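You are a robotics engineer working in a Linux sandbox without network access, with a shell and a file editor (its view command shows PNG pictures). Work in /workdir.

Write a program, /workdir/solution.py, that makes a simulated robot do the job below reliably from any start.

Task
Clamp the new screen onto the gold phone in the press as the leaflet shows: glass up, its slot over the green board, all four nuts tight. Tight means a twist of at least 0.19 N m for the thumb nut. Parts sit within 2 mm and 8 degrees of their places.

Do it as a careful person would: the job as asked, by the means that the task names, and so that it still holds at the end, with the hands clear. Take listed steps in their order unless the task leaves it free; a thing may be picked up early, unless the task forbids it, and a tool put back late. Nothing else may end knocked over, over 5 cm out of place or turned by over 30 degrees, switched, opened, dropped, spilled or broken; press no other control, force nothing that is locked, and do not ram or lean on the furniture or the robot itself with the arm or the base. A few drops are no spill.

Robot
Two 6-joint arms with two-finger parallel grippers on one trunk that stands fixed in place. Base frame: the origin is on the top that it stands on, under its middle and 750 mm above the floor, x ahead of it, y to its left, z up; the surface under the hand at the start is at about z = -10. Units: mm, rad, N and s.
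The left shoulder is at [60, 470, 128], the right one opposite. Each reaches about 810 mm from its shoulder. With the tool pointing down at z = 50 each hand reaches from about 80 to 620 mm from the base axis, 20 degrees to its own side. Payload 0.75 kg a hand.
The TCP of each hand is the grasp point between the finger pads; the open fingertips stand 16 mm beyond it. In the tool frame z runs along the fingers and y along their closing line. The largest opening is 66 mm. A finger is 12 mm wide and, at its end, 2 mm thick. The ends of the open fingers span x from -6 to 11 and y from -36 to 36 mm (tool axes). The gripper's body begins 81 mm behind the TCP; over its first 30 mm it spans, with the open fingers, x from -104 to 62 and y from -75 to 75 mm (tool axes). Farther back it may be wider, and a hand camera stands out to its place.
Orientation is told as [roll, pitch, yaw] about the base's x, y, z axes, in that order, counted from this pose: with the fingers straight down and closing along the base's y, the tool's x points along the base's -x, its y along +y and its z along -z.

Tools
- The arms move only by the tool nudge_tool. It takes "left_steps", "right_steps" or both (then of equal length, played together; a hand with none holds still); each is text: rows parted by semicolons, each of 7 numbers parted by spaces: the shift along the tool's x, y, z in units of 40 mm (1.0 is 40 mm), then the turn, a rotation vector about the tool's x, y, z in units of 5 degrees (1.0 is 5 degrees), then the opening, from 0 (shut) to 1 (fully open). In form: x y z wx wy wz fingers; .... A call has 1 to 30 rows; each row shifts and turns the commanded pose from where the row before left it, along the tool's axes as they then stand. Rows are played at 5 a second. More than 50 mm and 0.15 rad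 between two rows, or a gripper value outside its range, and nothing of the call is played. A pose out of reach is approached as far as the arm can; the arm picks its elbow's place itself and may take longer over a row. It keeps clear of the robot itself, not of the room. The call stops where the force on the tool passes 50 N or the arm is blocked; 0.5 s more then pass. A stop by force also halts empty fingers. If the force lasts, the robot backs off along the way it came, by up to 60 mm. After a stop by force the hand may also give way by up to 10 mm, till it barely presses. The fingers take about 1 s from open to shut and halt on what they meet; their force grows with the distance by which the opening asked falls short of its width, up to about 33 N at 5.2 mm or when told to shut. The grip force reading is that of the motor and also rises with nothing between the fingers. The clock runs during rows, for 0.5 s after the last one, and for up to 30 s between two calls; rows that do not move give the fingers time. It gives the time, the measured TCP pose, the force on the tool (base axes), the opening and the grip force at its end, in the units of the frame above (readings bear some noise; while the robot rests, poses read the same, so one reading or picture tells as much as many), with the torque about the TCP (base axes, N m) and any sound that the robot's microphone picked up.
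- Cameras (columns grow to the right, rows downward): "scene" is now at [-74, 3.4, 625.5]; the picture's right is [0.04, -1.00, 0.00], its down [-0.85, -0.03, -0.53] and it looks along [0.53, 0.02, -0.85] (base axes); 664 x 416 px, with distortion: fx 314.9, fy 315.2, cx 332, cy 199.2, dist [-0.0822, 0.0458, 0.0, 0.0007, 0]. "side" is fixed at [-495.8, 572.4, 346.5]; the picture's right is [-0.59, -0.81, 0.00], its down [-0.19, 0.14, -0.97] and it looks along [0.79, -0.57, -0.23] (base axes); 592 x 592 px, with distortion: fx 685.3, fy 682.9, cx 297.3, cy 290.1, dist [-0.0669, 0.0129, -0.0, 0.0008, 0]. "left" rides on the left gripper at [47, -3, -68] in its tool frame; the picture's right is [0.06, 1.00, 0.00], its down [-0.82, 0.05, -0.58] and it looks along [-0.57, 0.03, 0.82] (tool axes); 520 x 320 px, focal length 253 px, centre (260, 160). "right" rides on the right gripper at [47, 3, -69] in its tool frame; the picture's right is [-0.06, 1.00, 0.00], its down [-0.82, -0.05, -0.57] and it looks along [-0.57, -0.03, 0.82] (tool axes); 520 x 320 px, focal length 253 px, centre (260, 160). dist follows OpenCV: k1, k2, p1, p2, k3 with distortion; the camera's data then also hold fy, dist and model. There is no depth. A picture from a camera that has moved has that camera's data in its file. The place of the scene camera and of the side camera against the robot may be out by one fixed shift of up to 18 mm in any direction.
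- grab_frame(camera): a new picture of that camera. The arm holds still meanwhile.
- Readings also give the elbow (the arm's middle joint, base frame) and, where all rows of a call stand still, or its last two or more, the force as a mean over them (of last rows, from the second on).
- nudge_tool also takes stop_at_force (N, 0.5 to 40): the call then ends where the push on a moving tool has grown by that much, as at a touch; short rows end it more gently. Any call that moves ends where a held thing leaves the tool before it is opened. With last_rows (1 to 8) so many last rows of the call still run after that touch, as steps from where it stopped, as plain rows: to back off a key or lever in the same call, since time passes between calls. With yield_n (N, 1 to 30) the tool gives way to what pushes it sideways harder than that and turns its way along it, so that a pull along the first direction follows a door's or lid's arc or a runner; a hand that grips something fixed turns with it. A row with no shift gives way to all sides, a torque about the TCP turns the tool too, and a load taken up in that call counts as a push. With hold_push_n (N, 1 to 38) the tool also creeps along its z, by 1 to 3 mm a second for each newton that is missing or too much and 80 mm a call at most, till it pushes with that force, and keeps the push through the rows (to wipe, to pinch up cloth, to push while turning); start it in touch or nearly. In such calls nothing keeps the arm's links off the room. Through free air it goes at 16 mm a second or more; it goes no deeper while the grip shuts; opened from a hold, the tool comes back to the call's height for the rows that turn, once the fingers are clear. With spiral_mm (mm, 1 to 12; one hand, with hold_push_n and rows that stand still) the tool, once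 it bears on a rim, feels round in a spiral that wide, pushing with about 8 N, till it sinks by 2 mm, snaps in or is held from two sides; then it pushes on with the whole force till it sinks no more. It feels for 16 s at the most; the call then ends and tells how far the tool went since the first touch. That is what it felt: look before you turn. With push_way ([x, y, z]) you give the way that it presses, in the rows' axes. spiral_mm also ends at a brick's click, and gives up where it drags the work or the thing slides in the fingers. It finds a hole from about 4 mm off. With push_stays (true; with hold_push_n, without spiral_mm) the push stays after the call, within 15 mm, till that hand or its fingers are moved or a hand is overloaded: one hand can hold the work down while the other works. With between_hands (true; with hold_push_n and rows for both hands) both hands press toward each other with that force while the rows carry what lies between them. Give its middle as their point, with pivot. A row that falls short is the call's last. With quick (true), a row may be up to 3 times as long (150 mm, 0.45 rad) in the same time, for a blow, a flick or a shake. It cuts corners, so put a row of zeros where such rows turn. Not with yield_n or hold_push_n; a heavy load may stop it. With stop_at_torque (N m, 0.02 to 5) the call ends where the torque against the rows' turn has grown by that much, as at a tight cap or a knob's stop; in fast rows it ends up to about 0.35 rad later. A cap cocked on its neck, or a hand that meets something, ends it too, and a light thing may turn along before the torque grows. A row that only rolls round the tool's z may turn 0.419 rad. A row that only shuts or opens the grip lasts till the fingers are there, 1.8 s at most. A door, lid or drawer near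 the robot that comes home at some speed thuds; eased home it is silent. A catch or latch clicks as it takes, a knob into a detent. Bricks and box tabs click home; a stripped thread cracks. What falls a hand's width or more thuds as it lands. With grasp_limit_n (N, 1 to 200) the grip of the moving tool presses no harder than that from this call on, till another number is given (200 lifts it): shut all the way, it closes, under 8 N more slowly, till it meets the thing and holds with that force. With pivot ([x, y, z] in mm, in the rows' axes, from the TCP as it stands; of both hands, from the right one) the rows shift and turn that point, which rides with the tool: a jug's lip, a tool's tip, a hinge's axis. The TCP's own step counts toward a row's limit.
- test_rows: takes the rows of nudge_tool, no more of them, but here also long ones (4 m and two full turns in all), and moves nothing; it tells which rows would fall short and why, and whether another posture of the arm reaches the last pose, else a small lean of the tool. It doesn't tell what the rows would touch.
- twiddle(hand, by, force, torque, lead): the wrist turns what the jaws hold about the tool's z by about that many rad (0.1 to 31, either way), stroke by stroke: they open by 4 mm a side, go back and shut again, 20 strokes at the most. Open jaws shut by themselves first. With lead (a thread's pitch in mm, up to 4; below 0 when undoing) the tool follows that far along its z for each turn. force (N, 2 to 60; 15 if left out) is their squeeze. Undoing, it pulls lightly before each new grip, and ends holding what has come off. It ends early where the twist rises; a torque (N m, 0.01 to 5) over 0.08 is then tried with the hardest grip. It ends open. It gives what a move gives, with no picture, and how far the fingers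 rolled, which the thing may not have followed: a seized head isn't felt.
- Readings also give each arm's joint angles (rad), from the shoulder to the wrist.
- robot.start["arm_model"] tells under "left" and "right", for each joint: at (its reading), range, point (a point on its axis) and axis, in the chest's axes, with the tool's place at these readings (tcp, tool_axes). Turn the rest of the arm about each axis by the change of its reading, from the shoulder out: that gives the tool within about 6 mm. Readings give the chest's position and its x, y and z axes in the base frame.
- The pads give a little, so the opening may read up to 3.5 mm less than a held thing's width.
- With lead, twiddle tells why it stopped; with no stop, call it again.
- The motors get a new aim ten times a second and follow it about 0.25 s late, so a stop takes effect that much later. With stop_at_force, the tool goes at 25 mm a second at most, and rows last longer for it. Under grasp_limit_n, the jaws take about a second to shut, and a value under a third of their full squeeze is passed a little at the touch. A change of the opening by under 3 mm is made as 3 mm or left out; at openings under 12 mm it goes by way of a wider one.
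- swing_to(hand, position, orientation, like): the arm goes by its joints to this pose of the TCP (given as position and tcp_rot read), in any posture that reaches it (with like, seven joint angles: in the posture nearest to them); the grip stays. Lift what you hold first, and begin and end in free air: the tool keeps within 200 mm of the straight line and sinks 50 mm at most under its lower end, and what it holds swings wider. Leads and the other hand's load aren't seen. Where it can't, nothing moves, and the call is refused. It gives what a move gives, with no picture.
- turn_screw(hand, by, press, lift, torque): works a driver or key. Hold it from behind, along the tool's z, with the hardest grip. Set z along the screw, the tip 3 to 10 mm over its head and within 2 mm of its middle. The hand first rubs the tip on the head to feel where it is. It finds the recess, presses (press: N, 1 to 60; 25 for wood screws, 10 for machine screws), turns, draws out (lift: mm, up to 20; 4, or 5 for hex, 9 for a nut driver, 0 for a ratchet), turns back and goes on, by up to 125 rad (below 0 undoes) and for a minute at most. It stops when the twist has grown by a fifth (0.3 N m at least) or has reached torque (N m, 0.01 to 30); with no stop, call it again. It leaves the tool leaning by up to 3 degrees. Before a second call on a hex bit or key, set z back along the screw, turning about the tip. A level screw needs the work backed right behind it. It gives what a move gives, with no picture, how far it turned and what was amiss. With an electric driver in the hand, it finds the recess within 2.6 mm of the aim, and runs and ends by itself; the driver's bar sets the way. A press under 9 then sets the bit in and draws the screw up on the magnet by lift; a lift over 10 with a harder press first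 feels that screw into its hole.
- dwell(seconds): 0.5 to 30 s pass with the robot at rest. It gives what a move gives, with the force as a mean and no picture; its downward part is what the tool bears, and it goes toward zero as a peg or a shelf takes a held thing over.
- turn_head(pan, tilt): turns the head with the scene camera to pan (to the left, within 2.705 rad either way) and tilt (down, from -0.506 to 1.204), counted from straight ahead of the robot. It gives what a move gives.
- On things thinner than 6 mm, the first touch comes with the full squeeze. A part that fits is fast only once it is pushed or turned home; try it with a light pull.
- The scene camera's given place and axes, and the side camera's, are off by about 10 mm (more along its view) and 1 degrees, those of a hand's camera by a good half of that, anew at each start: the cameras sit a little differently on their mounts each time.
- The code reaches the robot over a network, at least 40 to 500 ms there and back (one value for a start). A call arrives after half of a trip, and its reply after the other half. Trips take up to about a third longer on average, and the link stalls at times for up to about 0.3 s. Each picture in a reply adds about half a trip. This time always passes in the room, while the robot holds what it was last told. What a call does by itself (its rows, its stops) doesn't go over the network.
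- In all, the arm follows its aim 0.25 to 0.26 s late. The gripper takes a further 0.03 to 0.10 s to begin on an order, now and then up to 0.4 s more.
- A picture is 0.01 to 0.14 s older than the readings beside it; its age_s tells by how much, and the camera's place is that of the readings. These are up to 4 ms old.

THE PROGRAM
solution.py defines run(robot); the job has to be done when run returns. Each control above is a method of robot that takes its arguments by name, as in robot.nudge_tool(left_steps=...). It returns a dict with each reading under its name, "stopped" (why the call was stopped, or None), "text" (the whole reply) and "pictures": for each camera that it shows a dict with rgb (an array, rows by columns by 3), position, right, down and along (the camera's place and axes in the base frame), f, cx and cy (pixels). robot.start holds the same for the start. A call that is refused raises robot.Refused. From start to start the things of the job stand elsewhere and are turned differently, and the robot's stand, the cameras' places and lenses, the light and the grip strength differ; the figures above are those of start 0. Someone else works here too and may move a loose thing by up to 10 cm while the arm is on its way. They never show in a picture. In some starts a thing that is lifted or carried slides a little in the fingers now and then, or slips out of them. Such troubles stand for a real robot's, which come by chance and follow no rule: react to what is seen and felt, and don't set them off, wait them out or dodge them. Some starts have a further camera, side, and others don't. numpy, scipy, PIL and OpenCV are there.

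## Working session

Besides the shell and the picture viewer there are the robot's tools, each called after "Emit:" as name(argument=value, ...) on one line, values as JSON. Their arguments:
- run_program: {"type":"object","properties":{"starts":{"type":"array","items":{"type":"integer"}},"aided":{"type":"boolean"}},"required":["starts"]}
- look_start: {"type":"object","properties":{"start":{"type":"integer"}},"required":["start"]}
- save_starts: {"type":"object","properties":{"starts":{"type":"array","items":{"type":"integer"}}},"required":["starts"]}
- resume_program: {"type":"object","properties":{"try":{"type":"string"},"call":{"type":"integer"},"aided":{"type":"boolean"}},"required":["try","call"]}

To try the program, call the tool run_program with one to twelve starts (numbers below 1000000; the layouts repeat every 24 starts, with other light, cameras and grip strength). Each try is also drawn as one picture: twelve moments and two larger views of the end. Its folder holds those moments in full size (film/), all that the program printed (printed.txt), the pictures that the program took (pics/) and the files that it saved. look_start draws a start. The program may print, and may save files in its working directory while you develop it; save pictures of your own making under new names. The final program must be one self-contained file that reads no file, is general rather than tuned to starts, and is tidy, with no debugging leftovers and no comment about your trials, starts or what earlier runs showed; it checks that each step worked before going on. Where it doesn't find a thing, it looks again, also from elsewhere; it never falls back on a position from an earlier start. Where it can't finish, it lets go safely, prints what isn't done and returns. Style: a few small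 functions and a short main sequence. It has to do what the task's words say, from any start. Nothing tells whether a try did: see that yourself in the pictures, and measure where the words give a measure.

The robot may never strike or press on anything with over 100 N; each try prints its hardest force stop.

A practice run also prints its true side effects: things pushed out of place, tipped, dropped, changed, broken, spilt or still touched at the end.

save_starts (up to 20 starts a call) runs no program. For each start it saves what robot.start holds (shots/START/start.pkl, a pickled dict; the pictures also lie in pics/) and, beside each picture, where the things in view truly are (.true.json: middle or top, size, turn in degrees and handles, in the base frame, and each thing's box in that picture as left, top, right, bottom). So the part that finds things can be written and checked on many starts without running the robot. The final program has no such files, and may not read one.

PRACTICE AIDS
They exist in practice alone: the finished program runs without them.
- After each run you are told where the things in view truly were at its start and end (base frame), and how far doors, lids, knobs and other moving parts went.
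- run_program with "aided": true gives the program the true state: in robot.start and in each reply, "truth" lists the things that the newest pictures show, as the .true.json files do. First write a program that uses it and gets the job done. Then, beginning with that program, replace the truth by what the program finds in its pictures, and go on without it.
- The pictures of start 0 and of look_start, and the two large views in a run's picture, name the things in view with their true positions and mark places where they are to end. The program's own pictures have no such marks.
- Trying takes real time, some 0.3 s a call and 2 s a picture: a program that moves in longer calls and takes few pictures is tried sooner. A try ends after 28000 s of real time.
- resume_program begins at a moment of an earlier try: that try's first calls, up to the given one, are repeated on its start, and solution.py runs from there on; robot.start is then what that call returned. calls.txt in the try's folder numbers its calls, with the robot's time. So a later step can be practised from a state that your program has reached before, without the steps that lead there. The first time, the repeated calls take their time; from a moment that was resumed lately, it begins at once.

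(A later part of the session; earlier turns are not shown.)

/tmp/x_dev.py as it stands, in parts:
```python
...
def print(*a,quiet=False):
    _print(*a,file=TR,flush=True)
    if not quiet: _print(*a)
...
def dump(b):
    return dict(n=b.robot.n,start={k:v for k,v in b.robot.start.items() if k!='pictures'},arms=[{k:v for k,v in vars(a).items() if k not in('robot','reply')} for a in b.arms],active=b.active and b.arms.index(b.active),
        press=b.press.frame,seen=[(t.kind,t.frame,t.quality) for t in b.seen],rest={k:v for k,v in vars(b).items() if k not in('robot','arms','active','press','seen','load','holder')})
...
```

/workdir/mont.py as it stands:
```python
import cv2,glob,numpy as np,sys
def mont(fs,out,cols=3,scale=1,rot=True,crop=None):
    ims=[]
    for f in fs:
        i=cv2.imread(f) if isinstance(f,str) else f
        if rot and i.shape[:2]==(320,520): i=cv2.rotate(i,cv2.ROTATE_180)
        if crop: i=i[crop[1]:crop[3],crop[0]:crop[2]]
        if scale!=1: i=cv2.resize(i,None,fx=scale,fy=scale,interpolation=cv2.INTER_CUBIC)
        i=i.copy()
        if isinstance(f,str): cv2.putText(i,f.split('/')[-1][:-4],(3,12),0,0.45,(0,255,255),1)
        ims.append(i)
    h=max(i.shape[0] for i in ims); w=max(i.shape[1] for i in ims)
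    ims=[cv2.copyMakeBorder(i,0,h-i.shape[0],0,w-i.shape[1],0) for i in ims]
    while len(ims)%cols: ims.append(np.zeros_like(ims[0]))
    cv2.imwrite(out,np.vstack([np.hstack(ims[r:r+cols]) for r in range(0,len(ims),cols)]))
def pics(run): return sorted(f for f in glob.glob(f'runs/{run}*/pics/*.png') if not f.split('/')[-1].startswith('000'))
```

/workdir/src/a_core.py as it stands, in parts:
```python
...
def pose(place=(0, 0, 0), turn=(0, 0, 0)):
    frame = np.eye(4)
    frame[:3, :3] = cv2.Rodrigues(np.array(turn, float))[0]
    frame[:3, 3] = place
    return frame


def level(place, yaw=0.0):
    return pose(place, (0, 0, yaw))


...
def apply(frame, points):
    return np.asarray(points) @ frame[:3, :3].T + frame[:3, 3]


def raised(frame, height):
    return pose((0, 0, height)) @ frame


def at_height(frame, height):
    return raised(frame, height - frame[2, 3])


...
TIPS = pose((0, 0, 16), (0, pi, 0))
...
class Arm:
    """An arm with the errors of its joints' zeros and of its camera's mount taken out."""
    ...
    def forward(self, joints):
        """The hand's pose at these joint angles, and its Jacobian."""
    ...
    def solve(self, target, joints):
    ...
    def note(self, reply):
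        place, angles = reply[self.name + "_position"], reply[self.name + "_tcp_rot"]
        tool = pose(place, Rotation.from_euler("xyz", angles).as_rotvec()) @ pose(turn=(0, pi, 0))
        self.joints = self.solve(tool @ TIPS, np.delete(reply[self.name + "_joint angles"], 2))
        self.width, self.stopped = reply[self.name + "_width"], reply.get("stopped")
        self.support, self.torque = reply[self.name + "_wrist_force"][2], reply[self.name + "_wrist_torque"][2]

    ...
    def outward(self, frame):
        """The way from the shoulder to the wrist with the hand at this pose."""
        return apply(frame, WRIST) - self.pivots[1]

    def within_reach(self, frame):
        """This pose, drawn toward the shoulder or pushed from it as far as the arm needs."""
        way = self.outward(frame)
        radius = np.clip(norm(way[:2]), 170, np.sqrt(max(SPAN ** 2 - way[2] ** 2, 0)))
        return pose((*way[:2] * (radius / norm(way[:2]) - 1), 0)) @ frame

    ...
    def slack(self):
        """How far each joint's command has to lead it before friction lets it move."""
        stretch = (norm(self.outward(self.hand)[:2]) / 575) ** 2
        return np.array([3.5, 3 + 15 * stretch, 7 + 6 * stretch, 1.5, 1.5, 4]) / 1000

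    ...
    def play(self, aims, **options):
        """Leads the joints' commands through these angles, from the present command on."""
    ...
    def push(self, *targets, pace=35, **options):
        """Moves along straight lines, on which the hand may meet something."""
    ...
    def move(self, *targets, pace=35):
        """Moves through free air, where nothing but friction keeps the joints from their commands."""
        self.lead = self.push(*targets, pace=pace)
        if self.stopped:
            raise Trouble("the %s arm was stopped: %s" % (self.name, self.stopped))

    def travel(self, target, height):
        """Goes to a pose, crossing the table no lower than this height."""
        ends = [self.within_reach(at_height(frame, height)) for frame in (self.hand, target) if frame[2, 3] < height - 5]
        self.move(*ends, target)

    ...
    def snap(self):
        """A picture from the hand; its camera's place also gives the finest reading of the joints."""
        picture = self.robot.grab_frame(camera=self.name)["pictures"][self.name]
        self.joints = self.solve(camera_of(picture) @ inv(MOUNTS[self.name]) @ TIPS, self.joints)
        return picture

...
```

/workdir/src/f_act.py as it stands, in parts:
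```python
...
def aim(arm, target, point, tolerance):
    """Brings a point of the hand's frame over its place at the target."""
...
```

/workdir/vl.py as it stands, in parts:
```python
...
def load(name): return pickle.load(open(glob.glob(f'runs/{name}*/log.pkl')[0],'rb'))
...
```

View /workdir/v/b.png

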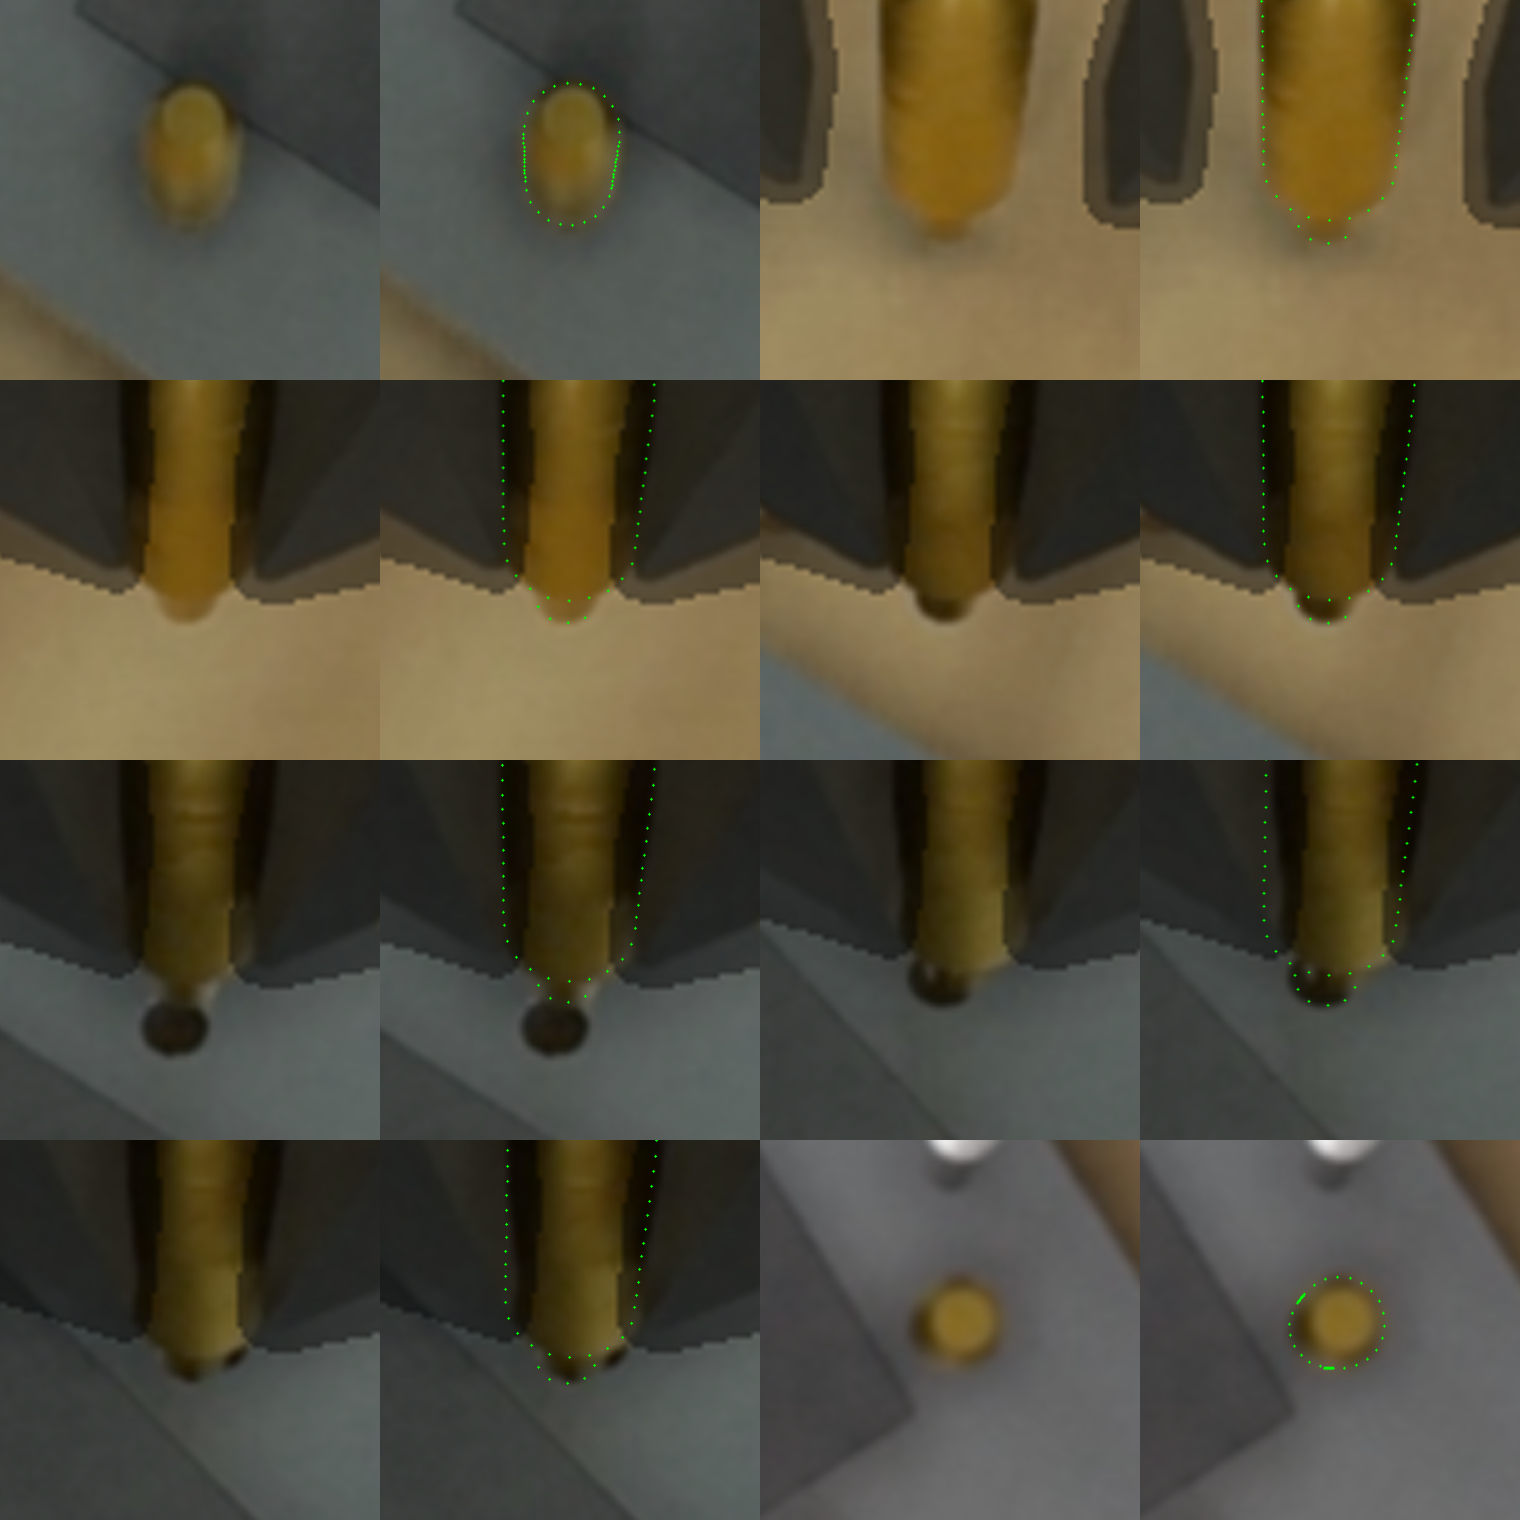

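View /workdir/v/a.png

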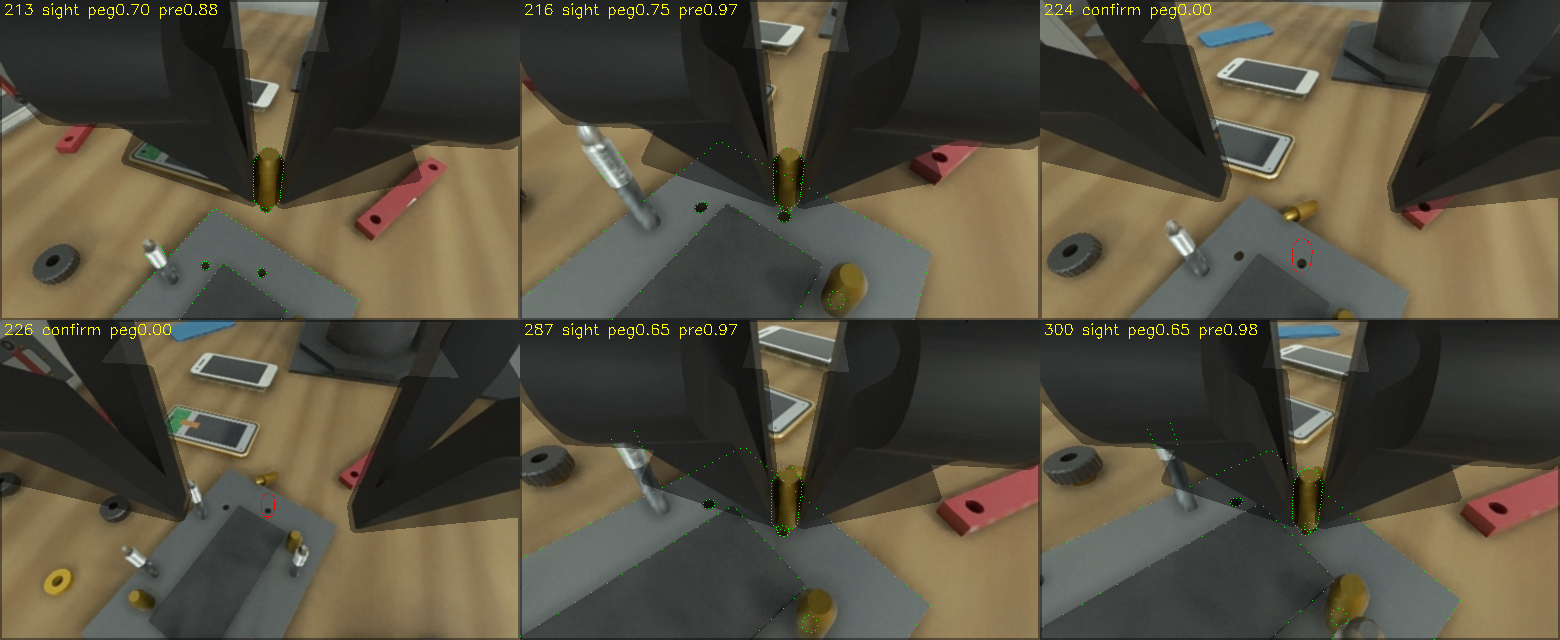

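```bash
cd /workdir && cat > t22.py <<'E'
from t_load import *
import sys
def leads(run):
    D=pickle.load(open(glob.glob(f'runs/{run}*/log.pkl')[0],'rb'))
    class R: start=D['states'][0]['start']
    arms={n:Arm(R,n) for n in('left','right')}; cmd={n:a.forward(a.joints)[0]@inv(TIPS) for n,a in arms.items()}; out=[]; by={m['n']:m['by'] for m in D['moves']}
    last={n:a.joints for n,a in arms.items()}
    for n,k,a,o in D['calls']:
        if k=='nudge_tool':
            nm='left' if 'left_steps' in a else 'right'; arm=arms[nm]; j0=arm.joints
            rows=np.array([r.split() for r in a[nm+'_steps'].split(';')],float)
            for r in rows: cmd[nm]=cmd[nm]@pose(r[:3]*40,np.radians(r[3:6]*5))
            arm.note(o)
            if o.get('stopped'): cmd[nm]=arm.forward(arm.joints)[0]@inv(TIPS)
            try: c=arm.solve(cmd[nm]@TIPS,arm.joints)
            except Trouble: c=arm.joints*np.nan
            out.append(dict(n=n,arm=nm,by=by.get(n,'-'),dc=c-last[nm],dj=arm.joints-j0,lead=c-arm.joints,r=norm(arm.outward(arm.hand)[:2]),F=o[nm+'_wrist_force'],T=o[nm+'_wrist_torque'],rows=len(rows),j=arm.joints,A=arm)); last[nm]=c
    return out
if __name__=='__main__':
    f=lambda v:' '.join('%4.0f'%(x*1000) for x in v[:5])
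    for l in leads(sys.argv[1]):
        if int(sys.argv[2])<=l['n']<=int(sys.argv[3]):
            fr,J=l['A'].forward(l['j']); F=np.array(l['F']); tau=J[:3].T@F/1000+J[3:].T@(np.array(l['T'])+np.cross(fr[:3,2]*.016,F))
            print(l['n'],l['arm'][0],'%-5s'%l['by'][:5],'r%3.0f'%l['r'],'dc',f(l['dc']),'| dj',f(l['dj']),'| lead',f(l['lead']),'| tau',' '.join('%5.2f'%t for t in tau[:5]))
E
python t22.py 025_start5 90 225
```

```text
90 l move  r381 dc   38 -405  966 -118 -683 | dj   37 -400  980 -117 -700 | lead    3   -7   -4   -7    7 | tau -0.45  0.15 -2.86  0.02 -1.95
92 l move  r388 dc  -19   83   36   -1  -92 | dj   -7   64   29   -4  -81 | lead   -9   11    4   -4   -3 | tau -0.03 -1.50 -1.23 -0.06  0.01
93 l move  r387 dc   -4   36   45    5  -86 | dj   -5   39   42    4  -86 | lead   -8    9    7   -3   -3 | tau  0.09 -1.14 -1.24  0.17 -0.20
95 l pick  r386 dc   -0   44   29   -0  -73 | dj   -1   40   31    3  -77 | lead   -7   12    5   -6    0 | tau  0.08 -1.49 -1.15  0.05 -0.03
97 l -     r386 dc   -0    0   -0    0    0 | dj   -0    0    2    0   -3 | lead   -6   12    3   -6    4 | tau  0.11 -1.78 -1.83  0.15 -0.32
98 l move  r387 dc    0  -69  -45    0   69 | dj   -1  -43  -34   -1   70 | lead   -5  -14   -8   -5    3 | tau  0.21  1.65  1.35  0.05  0.08
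100 l move  r488 dc  539  264 -619   -6  390 | dj  535  243 -615  -17  387 | lead   -1    6  -12    6    6 | tau  0.23  0.91  3.38  0.07  2.23
102 l move  r488 dc  -10   27   80   15  -86 | dj   -5   23   69   12  -83 | lead   -6   10   -0    8    3 | tau  0.02 -1.52 -1.13  0.05 -0.05
103 l move  r489 dc    9   47   63    0 -121 | dj    1   52   60   -1 -119 | lead    2    6    3    9    1 | tau -0.12 -1.05 -1.00  0.10 -0.19
105 l lower r490 dc    0   14   14    0  -28 | dj    1   16   12    1  -28 | lead    2    4    5    9    1 | tau -0.55 -1.61 -1.12 -0.07 -0.07
106 l -     r490 dc   -3  -12  -14   -2    3 | dj    0    1   -1   -0    2 | lead   -2   -9   -8    7    1 | tau  0.12  1.02  1.27 -0.07  0.60
107 l -     r490 dc    0   -0    0    0    0 | dj    0   -1    1   -3   -3 | lead   -2   -9   -9   10    4 | tau  0.09  0.87  1.24 -0.11  0.55
108 l move  r488 dc   -1  -82 -111   -2  168 | dj   -0  -76  -99   -1  161 | lead   -2  -14  -21   10   11 | tau -0.42  2.68  1.45 -0.20 -0.23
109 l -     r489 dc   -0    0   -0    0    0 | dj    1   -0   -5   -2    5 | lead   -3  -14  -16   12    6 | tau -0.22  1.48  1.17 -0.05  0.14
111 l move  r467 dc -347  -88  123    3   -2 | dj -348  -85  103   15    1 | lead   -2  -17    4   -1    3 | tau -0.14  0.15 -2.92  0.07 -2.32
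113 l move  r464 dc   10   50   80  -12 -113 | dj    6   25   85  -12 -117 | lead    2    8   -1   -1    7 | tau -0.31 -1.07 -0.77 -0.16 -0.04
114 l move  r467 dc  -10   32   28    6  -62 | dj    1   37   17   -1  -52 | lead   -9    3   10    6   -3 | tau  0.41 -1.65 -1.29  0.22 -0.13
116 l -     r466 dc   -0   -0    0   -7    4 | dj   -3    0    3   -0   -1 | lead   -6    3    6   -1    3 | tau  0.39 -1.45 -1.23  0.21 -0.15
118 l pick  r466 dc   -0   35   30   -1  -64 | dj   -0   33   28    0  -63 | lead   -6    5    9   -2    1 | tau  0.11 -1.66 -1.15  0.12 -0.02
120 l -     r467 dc    0   -0    0    0    0 | dj    0    2   -2   -0    2 | lead   -6    3   11   -2   -1 | tau  0.51 -1.43 -0.74  0.23  0.18
121 l move  r467 dc    0  -62  -53    1   69 | dj   -0  -39  -34   -1   59 | lead   -6  -20   -9   -0    8 | tau  0.49  2.23  0.61  0.19 -0.61
123 l move  r522 dc  318  175 -475    8  335 | dj  317  151 -477   -1  344 | lead   -5    4   -7    9   -0 | tau  0.02  1.50  3.97 -0.10  2.82
125 l move  r521 dc  -13   17   96    7  -99 | dj  -12   11   92    6 -101 | lead   -7   10   -2   11    1 | tau  0.60 -1.86 -1.45  0.23 -0.24
126 l move  r523 dc   13   41   67    1 -118 | dj    7   42   64   -0 -115 | lead   -1    9    1   12   -1 | tau -0.44 -0.82 -0.58 -0.15 -0.02
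128 l -     r523 dc    0    0   -0   -4   -1 | dj   -0    4    1    0   -0 | lead   -0    5   -0    8   -2 | tau  0.01 -0.61  0.58 -0.02  0.83
130 l -     r523 dc    0    0   -0   -5   -2 | dj   -0    0    1   -0   -4 | lead   -0    5   -1    4   -0 | tau -0.30 -1.43 -0.59  0.03  0.25
132 l -     r523 dc    0   -0    0   -3    1 | dj    0    1    2   -0   -1 | lead   -1    5   -3    1    2 | tau  0.18 -0.59  0.80  0.13  0.99
134 l -     r523 dc    0   -0    0   -4   -0 | dj   -1    1   -1   -8   -3 | lead    0    4   -1    5    6 | tau -0.19 -1.82 -1.51  0.05 -0.32
136 l lower r523 dc    0   11   14   -1  -24 | dj    1   -1    5   -2  -15 | lead   -1   16    8    6   -4 | tau  0.28 -6.33 -4.79  0.29 -0.87
137 l lower r523 dc   -7    4    4    1   -7 | dj   -0   -0    1    0   -3 | lead   -7   20   11    7   -8 | tau  0.49 -4.84  0.03  0.12  2.27
138 l move  r524 dc    0  -59  -55   -0   47 | dj   -0  -14  -37   -2   39 | lead   -7  -25   -7    8    1 | tau  0.07  2.39  1.09  0.06 -0.28
139 l move  r520 dc   -2   40   55   13  -16 | dj   -1    3   57   10  -27 | lead   -8   12   -9   11   12 | tau  0.20 -2.03 -1.00  0.05  0.07
141 l -     r519 dc   -0   -0    0   -1  -17 | dj    0   -2    2    1   -7 | lead   -8   14  -11   10    1 | tau  0.41 -2.74  0.04  0.20  1.51
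143 l -     r522 dc   -0   -0    0   -2  -12 | dj    0   12  -12   -1   -7 | lead   -9    1    1    9   -4 | tau  0.32  0.16  1.98  0.06  1.69
145 l -     r522 dc    0   -0   -0   -1    4 | dj   -1    0   -0    0   -2 | lead   -8    1    1    8    1 | tau  0.57 -0.88 -0.24  0.26  0.30
147 l -     r521 dc    0   -0    0    1    6 | dj    0   -1    5    0   -4 | lead   -8    2   -4    8   11 | tau  0.93  1.38  2.42  0.37  1.18
149 l lower r522 dc    0    5    6   -0  -11 | dj   -0    3   -1   -0    1 | lead   -8    4    4    8   -1 | tau  0.65  0.07  1.64  0.24  1.41
150 l lower r522 dc    0    4    4    0   -8 | dj    1    6   -0   -2   -5 | lead   -9    2    8   10   -4 | tau  0.45 -1.04  0.08  0.30  0.63
151 l -     r523 dc    4  -16  -23   -5   15 | dj   -0    1   -8    0   12 | lead   -5  -14   -7    6   -1 | tau  0.06  2.28  2.29 -0.05  0.76
152 l -     r523 dc    0    0   -0    0    0 | dj    0    0   -4   -2   -2 | lead   -5  -15   -3    8    1 | tau -0.08  0.03 -2.11  0.03 -1.74
153 l move  r523 dc   -1  -62 -136   -0  172 | dj   -0  -57 -128   -1  171 | lead   -6  -20  -11    9    2 | tau  0.09  2.70  1.40 -0.07 -0.24
154 l -     r522 dc   -0    0   -0    0    0 | dj   -0   -3   -1    0   -2 | lead   -6  -17  -10    9    4 | tau  0.14  0.36 -1.73  0.05 -1.69
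156 l move  r506 dc -307  -59  104    9   -6 | dj -311  -72  107   15   -6 | lead   -2   -4  -13    2    4 | tau  0.21  2.22  2.45 -0.14  0.87
158 l move  r504 dc   14   36  104   -9 -109 | dj   11   22   94   -5 -117 | lead    1   10   -3   -2   12 | tau  0.05 -1.34 -0.91 -0.05  0.00
159 l move  r506 dc  -10   26   26   -1  -54 | dj    0   29   18   -1  -45 | lead  -10    7    5   -2    3 | tau  0.38 -1.69 -1.33  0.34 -0.20
161 l -     r506 dc    0    0   -0  -11    1 | dj    1   -0   -0  -14    1 | lead  -10    7    5    1    3 | tau  0.17 -1.41 -0.78  0.16 -0.06
163 l pick  r505 dc    0   30   34   -0  -64 | dj   -1   26   41    1  -66 | lead   -9   12   -2    0    6 | tau  0.22 -2.04 -1.40  0.17 -0.10
165 l -     r505 dc    0    0   -0   -0    0 | dj   -0    1   -1   -0    2 | lead   -9   11   -1    0    4 | tau  0.37 -1.64 -1.33  0.19 -0.26
166 l move  r504 dc   -0  -64  -50    2   65 | dj   -1  -37  -33    1   64 | lead   -8  -16  -17    1    4 | tau  0.18  2.69  1.25 -0.02 -0.35
168 l move  r483 dc  421 -110   20    9  120 | dj  417 -131   15   -2  121 | lead   -4    5  -13   13    4 | tau  0.00  0.92  3.45  0.02  2.35
170 l move  r479 dc  -10   14   90   12  -90 | dj   -5   10   77   11  -91 | lead   -9    9   -0   14    5 | tau -0.23 -1.52 -1.19 -0.02 -0.11
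171 l move  r481 dc   10   55   63    1 -121 | dj   -0   55   60    3 -113 | lead    2    9    3   13   -3 | tau  0.11 -1.56 -1.04 -0.00 -0.00
173 l -     r481 dc   -0   -0    0    2   -3 | dj    0    2    3    3   -8 | lead    2    7   -0   12    1 | tau -0.11 -1.28 -1.30 -0.14 -0.30
175 l lower r482 dc    0   16   14    0  -30 | dj   -0   18   11    0  -30 | lead    2    5    4   12    1 | tau  0.13 -1.55 -0.88  0.03  0.11
176 l -     r481 dc   -4  -12  -15   -2    2 | dj   -1    0    1    3   -2 | lead   -0   -7  -12    7    5 | tau  0.45  1.33  1.92  0.13  0.83
177 l -     r481 dc    0    0   -0    0    0 | dj    0   -0    0    0   -0 | lead   -1   -7  -12    7    5 | tau  0.09  1.21  1.86  0.03  0.85
178 l move  r481 dc   -1  -86 -108    1  169 | dj    1  -76 -104   -4  166 | lead   -3  -16  -16   12    8 | tau -0.22  1.71  0.33 -0.18 -0.63
179 l -     r481 dc    0    0   -0    0    0 | dj    0   -1   -4    1    3 | lead   -3  -15  -11   11    5 | tau -0.30  1.43 -0.29 -0.13 -1.02
181 l move  r314 dc -618 -523  726   -4 -158 | dj -616 -539  720    8 -164 | lead   -5   -0   -5   -1   10 | tau -0.04 -0.05 -2.67  0.02 -1.59
183 l move  r320 dc   12   90   51  -10 -123 | dj    4   76   44   -4 -115 | lead    2   14    2   -7    2 | tau -0.35 -1.11 -1.24 -0.14 -0.10
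184 l move  r317 dc   -3   43   47   -7  -94 | dj   -0   37   51   -7  -96 | lead   -0   19   -2   -6    5 | tau -0.30 -1.00 -0.82 -0.04  0.08
186 l pick  r318 dc   -0   51   31   -0  -81 | dj    1   54   29   -1  -79 | lead   -1   16   -0   -6    3 | tau -0.17 -0.70 -0.69  0.16  0.02
188 l -     r318 dc   -0   -0    0    0    0 | dj   -1    2    1   -4   -3 | lead    0   14   -1   -2    5 | tau -0.10 -0.99 -1.11  0.00 -0.14
189 l move  r320 dc    0  -64  -51   -0   89 | dj    1  -46  -38   -1   85 | lead   -1   -5  -15   -1    9 | tau  0.07  1.45  1.27 -0.03 -0.01
191 l move  r568 dc  699  848 -1613   10  781 | dj  700  841 -1617   -6  785 | lead   -2    2  -11   15    5 | tau  0.33  2.38  4.11  0.05  3.84
193 l move  r567 dc   -9  -64  177   11 -130 | dj   -0  -34  159    8 -123 | lead  -11  -28    7   18   -3 | tau -0.13 -1.74 -4.68  0.06 -4.37
194 l move  r566 dc   -0   43  124    5 -146 | dj   -4   11  136    5 -157 | lead   -8    4   -4   17    8 | tau -0.15 -1.72 -2.00 -0.02 -1.14
196 l lower r566 dc    0    5   15    0  -20 | dj   -0    5    8    1  -13 | lead   -7    4    2   16    2 | tau  0.14 -2.12 -1.38  0.13 -0.22
197 l -     r566 dc    3  -19  -17   -2    6 | dj    0   -2    1   -1   -1 | lead   -5  -12  -16   15    9 | tau -0.18  1.60  1.57 -0.05  0.76
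198 l -     r566 dc    0    0   -0    0    0 | dj   -1    1   -1    1   -1 | lead   -4  -13  -15   14   11 | tau  0.37  0.29 -0.37  0.21 -0.53
199 l move  r565 dc   -2   -7 -193    0  191 | dj    1  -23 -185   -2  192 | lead   -7    3  -22   16    9 | tau  0.53  2.21  3.72  0.11  3.06
200 l -     r565 dc    0    0   -0    0    0 | dj   -0    6  -21    4   14 | lead   -6   -2   -1   12   -5 | tau  0.14  1.16  2.49 -0.12  2.37
202 l move  r310 dc -160 -944 1448    5 -636 | dj -155 -938 1454    7 -654 | lead  -12   -8   -7   10   13 | tau  0.12 -0.03 -2.41  0.33 -1.41
204 l move  r317 dc    5   95   46  -12 -114 | dj    1   79   40  -10 -113 | lead   -8    8   -1    9   12 | tau -0.17 -0.77 -0.62 -0.06 -0.00
205 l move  r315 dc   -0   40   48    3  -88 | dj   -0   40   46    3  -83 | lead   -8    8    1    9    7 | tau  0.20 -1.11 -1.00 -0.05 -0.02
207 l pick  r314 dc    0   51   30    1  -81 | dj    0   50   33   -2  -85 | lead   -8    9   -2   12   11 | tau  0.38 -1.45 -1.45  0.23 -0.18
209 l -     r314 dc    0   -0    0   -0    0 | dj   -1    0   -0    2    0 | lead   -7    8   -1   10   11 | tau  0.06 -0.75 -0.42  0.07  0.05
210 l move  r314 dc   -1  -69  -48   -3   86 | dj   -1  -54  -34   -8   89 | lead   -6   -6  -16   15    7 | tau  0.21  1.83  1.33 -0.04 -0.06
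212 l move  r567 dc  126  863 -1634   -1  788 | dj  123  854 -1638   -1  791 | lead   -3    3  -12   15    4 | tau  0.34  3.02  4.53  0.04  4.02
214 l move  r567 dc   -8  -64  196    2 -140 | dj   -5  -23  158    6 -120 | lead   -6  -38   26   12  -17 | tau  0.09 -1.02 -4.14  0.12 -4.20
215 l move  r565 dc   11   25  133   -5 -151 | dj    5   -4  137   -7 -160 | lead   -1   -9   22   14   -8 | tau -0.02 -1.71 -1.21  0.04 -0.28
217 l -     r565 dc   -0   -0    0   -3   11 | dj    1   -1   12   -5    3 | lead   -2   -8    9   16    0 | tau -0.51  0.58  1.51 -0.17  1.22
219 l lower r565 dc    0   19   20   -0  -28 | dj   -0   11   10    0  -26 | lead   -1   -0   19   15   -2 | tau  0.19 -2.26 -2.08  0.18 -0.93
220 l -     r566 dc   -4  -14  -23    2    4 | dj   -2    0   -8    4   10 | lead   -4  -14    5   13   -8 | tau  0.20  1.76  3.04  0.05  2.18
221 l -     r566 dc    0    0   -0    0    0 | dj   -0   -2    2    0   -2 | lead   -3  -12    3   13   -6 | tau  0.32  2.29  3.55  0.08  2.43
222 l move  r566 dc   -2  -24 -180    5  187 | dj   -1  -13 -174    5  180 | lead   -5  -23   -4   12    1 | tau -0.15  2.11  1.96 -0.17  0.99
223 l -     r566 dc   -0    0   -0    0    0 | dj    1    0  -10   -2    9 | lead   -6  -23    6   14   -9 | tau  0.40  2.55  2.81  0.05  1.75
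225 l move  r534 dc   -7 -178  170    3  158 | dj   -4 -182  187    4  139 | lead   -9  -19  -11   13   11 | tau  0.20 -0.22 -2.11  0.23 -2.15
```

```bash
cd /workdir && cat > x_aim.py <<'E'

import pickle,time
def run(robot):
    arms=[Arm(robot,'right'),Arm(robot,'left')]; R=[]; rng=np.random.default_rng(int(abs(robot.start['left_position'][0])*10)); point=np.array([-3,0,-16.]); t0=time.time()
    for a in arms: a.travel(level((300,380*a.side,190)),135)
    def landing(arm,z):
        j=arm.joints.copy()
        for _ in range(3):
            fr,J=arm.forward(j); j[1]+=(z-apply(fr,point)[2])/J[2,1]
        return arm.forward(j)[0],j
    for arm in arms:
        arm.opening=10
        for r in (330,470,560):
            for mode in 'ABCD'*2:
                b=-arm.side*1.05; yaw=b+rng.uniform(-1,1)
                T=level(arm.pivots[1]*(1,1,0)+(r*np.cos(b),r*np.sin(b),105),yaw); goal=apply(T,point)
                arm.move(arm.within_reach(pose((*rng.normal(0,3,2),35))@T)); arm.move(raised(T,3)); n=0; tr=[]
                if mode=='A':
                    aim(arm,T,point,.7); arm.snap(); e0=(apply(arm.hand,point)-goal)[:2]
                    arm.push(at_height(arm.hand,102.5))
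                else:
                    if mode!='D': arm.play([arm.joints+arm.lead*(0,0,.35,1,1,1)])
                    arm.snap()
                    for n in range(7):
                        fr,j=landing(arm,goal[2]); J=arm.forward(j)[1]; e0=(apply(fr,point)-goal)[:2]
                        S=(J[:3]+np.cross(J[3:].T,fr[:3,:3]@point).T)[:2,3:5]; st=np.zeros(6); st[3:5]=np.linalg.solve(S,-e0)
                        st[3:5]*=abs(st[3:5])*norm(S,axis=0)>.5
                        if not st.any() or n==6: break
                        lead=arm.lead; j0=arm.joints; c=arm.joints+lead+st
                        arm.play(([c-.025*np.sign(st)]*2 if mode=='C' else [])+[c]*2); arm.lead=lead; arm.snap(); tr.append((st,arm.joints-j0))
                    j=landing(arm,goal[2]-2.5)[1]; lead=arm.lead.copy(); lead[1]=arm.slack()[1]
                    arm.play([arm.joints+lead]+[j+lead]*3)
                j0=arm.joints; arm.snap(); e=apply(arm.hand,point)-goal
                e1=e[:2] if mode=='A' else (apply(landing(arm,goal[2])[0],point)-goal)[:2]
                rot=level((0,0,0),-b)[:2,:2]; R.append(dict(mode=mode,r=r,arm=arm.name,n=n,e0=rot@e0,e1=rot@e1,z=e[2],tr=tr,F=arm.support))
        arm.travel(level((300,380*arm.side,190)),135)
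    pickle.dump(R,open('aim.pkl','wb')); print(time.time()-t0)
E
./mk x_aim.py; cat > t28.py <<'E'
import pickle,glob,sys,numpy as np
np.set_printoptions(suppress=True,precision=2,linewidth=150)
R=sum((pickle.load(open(f,'rb')) for f in glob.glob(f'runs/{sys.argv[1]}*/aim.pkl')),[])
for m in sorted({x['mode'] for x in R}):
    for r in (330,470,560):
        X=[x for x in R if x['mode']==m and x['r']==r]; g=lambda k:np.array([x[k] for x in X]); rms=lambda v:np.sqrt((v**2).mean(0))
        print(m,r,len(X),'n %.1f'%g('n').mean(),'e0',rms(g('e0')),'e1',rms(g('e1')),'mean',g('e1').mean(0),'max %.1f'%np.linalg.norm(g('e1'),axis=1).max(),'z %.1f+-%.1f'%(g('z').mean(),g('z').std()),'F %.1f+-%.1f'%(g('F').mean(),g('F').std()))
E
```

```text
1410 solution.py
```

Emit:
run_program(starts=[12,22], aided=true)

```text
start 12: the program ran to its end; ended at 735 s after 569 calls; force stops 0; side effects: none; picture: runs/026_start12/film.png
truly, at the start (base frame, mm): press base middle [254.0, -18.0, 31.0], turned -90.0 degrees; brass peg middle [302.0, 374.0, 12.0], turned -161.0 degrees; brass peg middle [323.0, 211.0, 12.0], turned -137.0 degrees; brass peg middle [112.0, 212.0, 12.0], turned 175.0 degrees; brass peg middle [269.0, 341.0, 12.0], turned 164.0 degrees; brass peg middle [312.0, 93.0, 12.0], turned 161.0 degrees; brass peg middle [144.0, 16.0, 12.0], turned 93.0 degrees; gold phone middle [65.0, -163.0, -3.0], turned -126.0 degrees; new screen middle [236.0, -192.0, 5.0], turned -9.0 degrees; blue rubber pad middle [326.0, -425.0, -4.0], turned 86.0 degrees; pressure plate middle [516.0, -262.0, -2.0], turned -56.0 degrees; red clamp bar middle [413.0, -24.0, -2.0], turned -106.0 degrees; red clamp bar middle [380.0, -216.0, -2.0], turned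 6.0 degrees; yellow washer middle [386.0, 153.0, -4.0], turned -165.0 degrees; yellow washer middle [93.0, -35.0, -4.0], turned -74.0 degrees; yellow washer middle [331.0, 137.0, -4.0], turned -38.0 degrees
truly, at the end (base frame, mm): press base middle [254.0, -18.0, 31.0], turned -90.0 degrees; brass peg middle [302.0, 374.0, 12.0], turned -161.0 degrees; brass peg middle [323.0, 211.0, 12.0], turned -137.0 degrees; brass peg middle [112.0, 212.0, 12.0], turned 175.0 degrees; brass peg middle [269.0, 341.0, 12.0], turned 164.0 degrees; brass peg middle [312.0, 93.0, 12.0], turned 161.0 degrees; brass peg middle [144.0, 16.0, 12.0], turned 93.0 degrees; gold phone middle [65.0, -163.0, -3.0], turned -126.0 degrees; new screen middle [236.0, -192.0, 5.0], turned -9.0 degrees; blue rubber pad middle [326.0, -425.0, -4.0], turned 86.0 degrees; pressure plate middle [516.0, -262.0, -2.0], turned -56.0 degrees; red clamp bar middle [413.0, -24.0, -2.0], turned -106.0 degrees; red clamp bar middle [380.0, -216.0, -2.0], turned 6.0 degrees; yellow washer middle [386.0, 153.0, -4.0], turned -165.0 degrees; yellow washer middle [93.0, -35.0, -4.0], turned -74.0 degrees; yellow washer middle [331.0, 137.0, -4.0], turned -38.0 degrees
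491.1326279640198

start 22: the program ran to its end; ended at 755 s after 606 calls; force stops 0; side effects: none; picture: runs/026_start22/film.png
truly, at the start (base frame, mm): press base middle [294.0, 11.0, 30.0], turned -89.0 degrees; brass peg middle [400.0, 225.0, 11.0], turned -20.0 degrees; brass peg middle [403.0, 71.0, 11.0], turned -173.0 degrees; brass peg middle [92.0, 57.0, 11.0], turned -168.0 degrees; brass peg middle [179.0, 26.0, 11.0], turned 28.0 degrees; brass peg middle [88.0, 232.0, 11.0], turned -135.0 degrees; brass peg middle [357.0, 337.0, 11.0], turned 118.0 degrees; gold phone middle [158.0, -182.0, -4.0], turned -106.0 degrees; new screen middle [330.0, -265.0, 4.0], turned -21.0 degrees; blue rubber pad middle [267.0, -418.0, -5.0], turned 66.0 degrees; pressure plate middle [561.0, -345.0, -3.0], turned -119.0 degrees; red clamp bar middle [440.0, -6.0, -3.0], turned 0.0 degrees; red clamp bar middle [454.0, -198.0, -3.0], turned -11.0 degrees; yellow washer middle [181.0, 158.0, -5.0], turned 93.0 degrees; yellow washer middle [371.0, -130.0, -5.0], turned -120.0 degrees; yellow washer middle [334.0, 285.0, -5.0], turned 168.0 degrees
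truly, at the end (base frame, mm): press base middle [294.0, 11.0, 30.0], turned -89.0 degrees; brass peg middle [400.0, 225.0, 11.0], turned -20.0 degrees; brass peg middle [403.0, 71.0, 11.0], turned -173.0 degrees; brass peg middle [92.0, 57.0, 11.0], turned -168.0 degrees; brass peg middle [179.0, 26.0, 11.0], turned 28.0 degrees; brass peg middle [88.0, 232.0, 11.0], turned -135.0 degrees; brass peg middle [357.0, 337.0, 11.0], turned 118.0 degrees; gold phone middle [158.0, -182.0, -4.0], turned -106.0 degrees; new screen middle [330.0, -265.0, 4.0], turned -21.0 degrees; blue rubber pad middle [267.0, -418.0, -5.0], turned 66.0 degrees; pressure plate middle [561.0, -345.0, -3.0], turned -119.0 degrees; red clamp bar middle [440.0, -6.0, -3.0], turned 0.0 degrees; red clamp bar middle [454.0, -198.0, -3.0], turned -11.0 degrees; yellow washer middle [181.0, 158.0, -5.0], turned 93.0 degrees; yellow washer middle [371.0, -130.0, -5.0], turned -120.0 degrees; yellow washer middle [334.0, 285.0, -5.0], turned 168.0 degrees
510.4622006416321
```

```bash
cd /workdir && python t28.py 026
```

```text
A 330 8 n 0.0 e0 [0.36 0.38] e1 [0.66 0.38] mean [ 0.22 -0.07] max 1.4 z -1.4+-0.5 F 3.4+-0.9
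A 470 8 n 0.0 e0 [0.26 0.44] e1 [1.11 0.5 ] mean [ 0.44 -0.11] max 1.9 z -2.6+-0.4 F 0.8+-2.6
A 560 8 n 0.0 e0 [0.51 0.74] e1 [2.34 0.68] mean [ 0.5  -0.01] max 4.8 z 0.2+-3.5 F -0.6+-3.2
B 330 8 n 3.8 e0 [0.46 0.62] e1 [0.55 0.59] mean [ 0.24 -0.22] max 1.3 z -1.9+-1.0 F 2.3+-1.1
B 470 8 n 5.2 e0 [0.99 0.43] e1 [1.39 0.6 ] mean [0.42 0.02] max 3.0 z -3.3+-1.7 F 0.5+-1.6
B 560 8 n 4.4 e0 [0.45 0.52] e1 [1.46 0.48] mean [1.05 0.05] max 3.1 z -8.0+-2.9 F -0.1+-2.0
C 330 8 n 2.9 e0 [0.3  0.44] e1 [0.97 0.33] mean [ 0.63 -0.03] max 1.5 z -2.9+-1.0 F 0.7+-1.0
C 470 8 n 3.5 e0 [0.72 0.27] e1 [1.03 0.41] mean [ 0.91 -0.08] max 1.6 z -3.0+-2.0 F 0.9+-2.0
C 560 8 n 4.8 e0 [0.92 0.57] e1 [1.14 0.59] mean [-0.55 -0.17] max 2.2 z -7.4+-3.9 F -2.3+-2.2
D 330 8 n 2.0 e0 [0.36 0.28] e1 [0.84 0.86] mean [-0.27 -0.13] max 2.2 z -2.1+-0.8 F 2.0+-1.0
D 470 8 n 3.2 e0 [0.32 0.35] e1 [1.11 0.55] mean [-0.34 -0.26] max 2.4 z -3.3+-1.6 F 1.4+-0.6
D 560 8 n 3.1 e0 [0.7 0.3] e1 [1.15 0.29] mean [-0.23 -0.02] max 1.7 z -8.9+-3.6 F -0.3+-1.9
```

```bash
cd /workdir && python - <<'E'
import pickle,glob,sys,numpy as np
np.set_printoptions(suppress=True,precision=1,linewidth=150)
R=pickle.load(open('runs/026_start12/aim.pkl','rb'))
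f=lambda v:' '.join('%5.1f'%(x*1000) for x in v)
for x in R[9:24]:
    if x['mode']!='A':
        print(x['mode'],x['r'],x['e0'],x['e1'],'z%.1f'%x['z'],x['F'])
        for s,d in x['tr']: print('     ',f(s[3:5]),'|',f(d))
E
```

```text
B 470 [-0.2  0.1] [3.  0.3] z-3.2 2.5
       -0.0 -10.5 |  -0.1  -0.3   0.1   0.0  -5.8   0.1
       -0.0  -4.8 |  -0.2  -0.5  -1.6  -0.1  -7.2  -0.4
        0.0   4.1 |   0.2   0.8  -0.9   0.4  -3.0   0.2
       -0.0   8.2 |   0.4   0.3  -0.5  -0.1  13.8   0.5
       -0.0  -5.0 |  -0.0   0.1  -0.2  -0.0   2.0  -0.0
       -0.0  -6.8 |  -0.5  -0.8   0.7   0.3  -6.6  -0.6
C 470 [ 0.1 -0.4] [ 0.9 -0.3] z-2.9 -1.7
       -0.0 -17.8 |   0.2   0.4  -2.3  -3.7 -15.4   0.4
D 470 [0.  0.2] [-0.4  0.2] z-3.4 0.5
       -3.4 -16.2 |  -0.3   5.6  -1.0  -1.8 -15.1  -0.5
B 470 [-0.4 -0.3] [ 0.7 -0.5] z-4.8 -0.3
        0.0 -11.4 |   0.2   0.6  -2.7  -0.0  -2.0  -2.0
        0.0  -6.4 |   0.2   0.1   1.2  -0.1 -11.8   0.1
        0.0   4.1 |  -0.0   0.0  -0.0   0.0   0.0  -0.0
        0.0   4.1 |   0.1   0.1  -0.1   0.0  -0.4   0.1
        0.0   4.7 |  -0.2  -0.6   0.4  -0.0  12.6  -0.0
        0.0  -8.4 |  -0.1  -0.1  -1.1  -0.0  -5.5  -0.3
C 470 [ 0.4 -0.4] [ 0.7 -0.2] z-2.4 2.0
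       -9.3 -10.4 |   0.1  -0.2  -0.5 -11.1 -11.6   0.4
D 470 [ 0.3 -0.3] [1.4 0.1] z-4.8 2.0
       12.0  -5.8 |  -0.2   2.2  -0.1   5.7   0.4   0.2
        6.5  -6.1 |   0.7  -0.3   0.9   9.4  -3.5   0.8
       -4.3  -3.6 |  -0.0  -0.2   0.2   0.0  -0.4  -0.0
       -4.4  -3.4 |   0.5   0.1   0.3  -6.7  -5.0   2.8
B 560 [ 0.2 -0.2] [ 1.2 -0.1] z-10.6 -3.1
        0.0  -6.4 |   0.1   0.9  -6.1  -0.1   7.4  -0.1
        0.0  -9.2 |  -0.1  -0.9   3.5   0.0 -12.9  -0.6
C 560 [-1.9  0.1] [-0.7 -0.4] z-6.1 -3.1
      -12.6  -3.1 |  -0.2  -2.4  10.5  -7.9 -13.1  -1.5
       -4.1   0.0 |   0.5  -0.0   1.6  -7.7   4.2  -0.4
        2.6  -3.4 |  -0.7  -0.3   0.1  -5.8  -1.5  -3.1
       10.0  -0.0 |   0.0  -0.6   2.5  11.5  -8.3   0.0
       -0.0   4.4 |   0.1  -6.5   7.3   6.0   3.9   0.2
       -7.7  -5.1 |   0.1   1.1  -6.2  -7.3   7.7   0.1
D 560 [-0.4  0.4] [-0.3  0.1] z-9.0 -0.2
       14.3  -8.6 |   0.0   1.5  13.5  14.0 -14.0  -0.2
        0.0  -4.7 |   0.2   0.6  -0.9   1.5  -2.1   0.8
B 560 [0.2 0.1] [ 1.2 -0.8] z-10.2 -1.8
      -11.4 -12.9 |   0.1  -0.7  -5.1  -9.4  -3.5  -1.7
       -0.0  -5.5 |  -0.1   4.0 -16.0  -2.3  -4.1   0.3
        0.0  10.7 |   0.1   0.2   8.5  -0.2  -1.3  -0.0
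        0.0   5.6 |  -0.1  -0.9   3.0   0.1   8.6  -0.2
        0.0  -5.3 |   0.1   1.2  -5.0   0.1   6.1   0.4
        0.0  -7.6 |   0.1   1.6 -10.7   0.2  -0.3  -0.3
C 560 [-0.5 -0.4] [-0.5  0. ] z-3.6 -3.1
        9.8  -5.8 |   0.1   2.3 -10.4   6.2   0.7   0.3
        3.5   0.0 |  -0.3  -2.4  14.4   2.3  -7.4  -0.0
D 560 [-1.3  0.3] [-1.3  0.3] z-8.9 -0.2
        9.8 -10.8 |   0.4   0.3  15.0   6.2 -24.0   0.1
        2.5   0.0 |   2.5   1.1  -2.3   0.1   6.0   0.1
       -3.7  -2.3 |   0.0  -0.0   0.0  -0.0  -0.0   0.0
       -3.7  -2.3 |  -0.3  -0.4   0.9  -2.2  -6.1   0.1
       -0.0   3.2 |  -0.0   0.0  -0.1   0.0   0.0  -0.0
       -0.0   3.1 |  -0.0  -0.2   5.3   0.3   4.8   0.0
```

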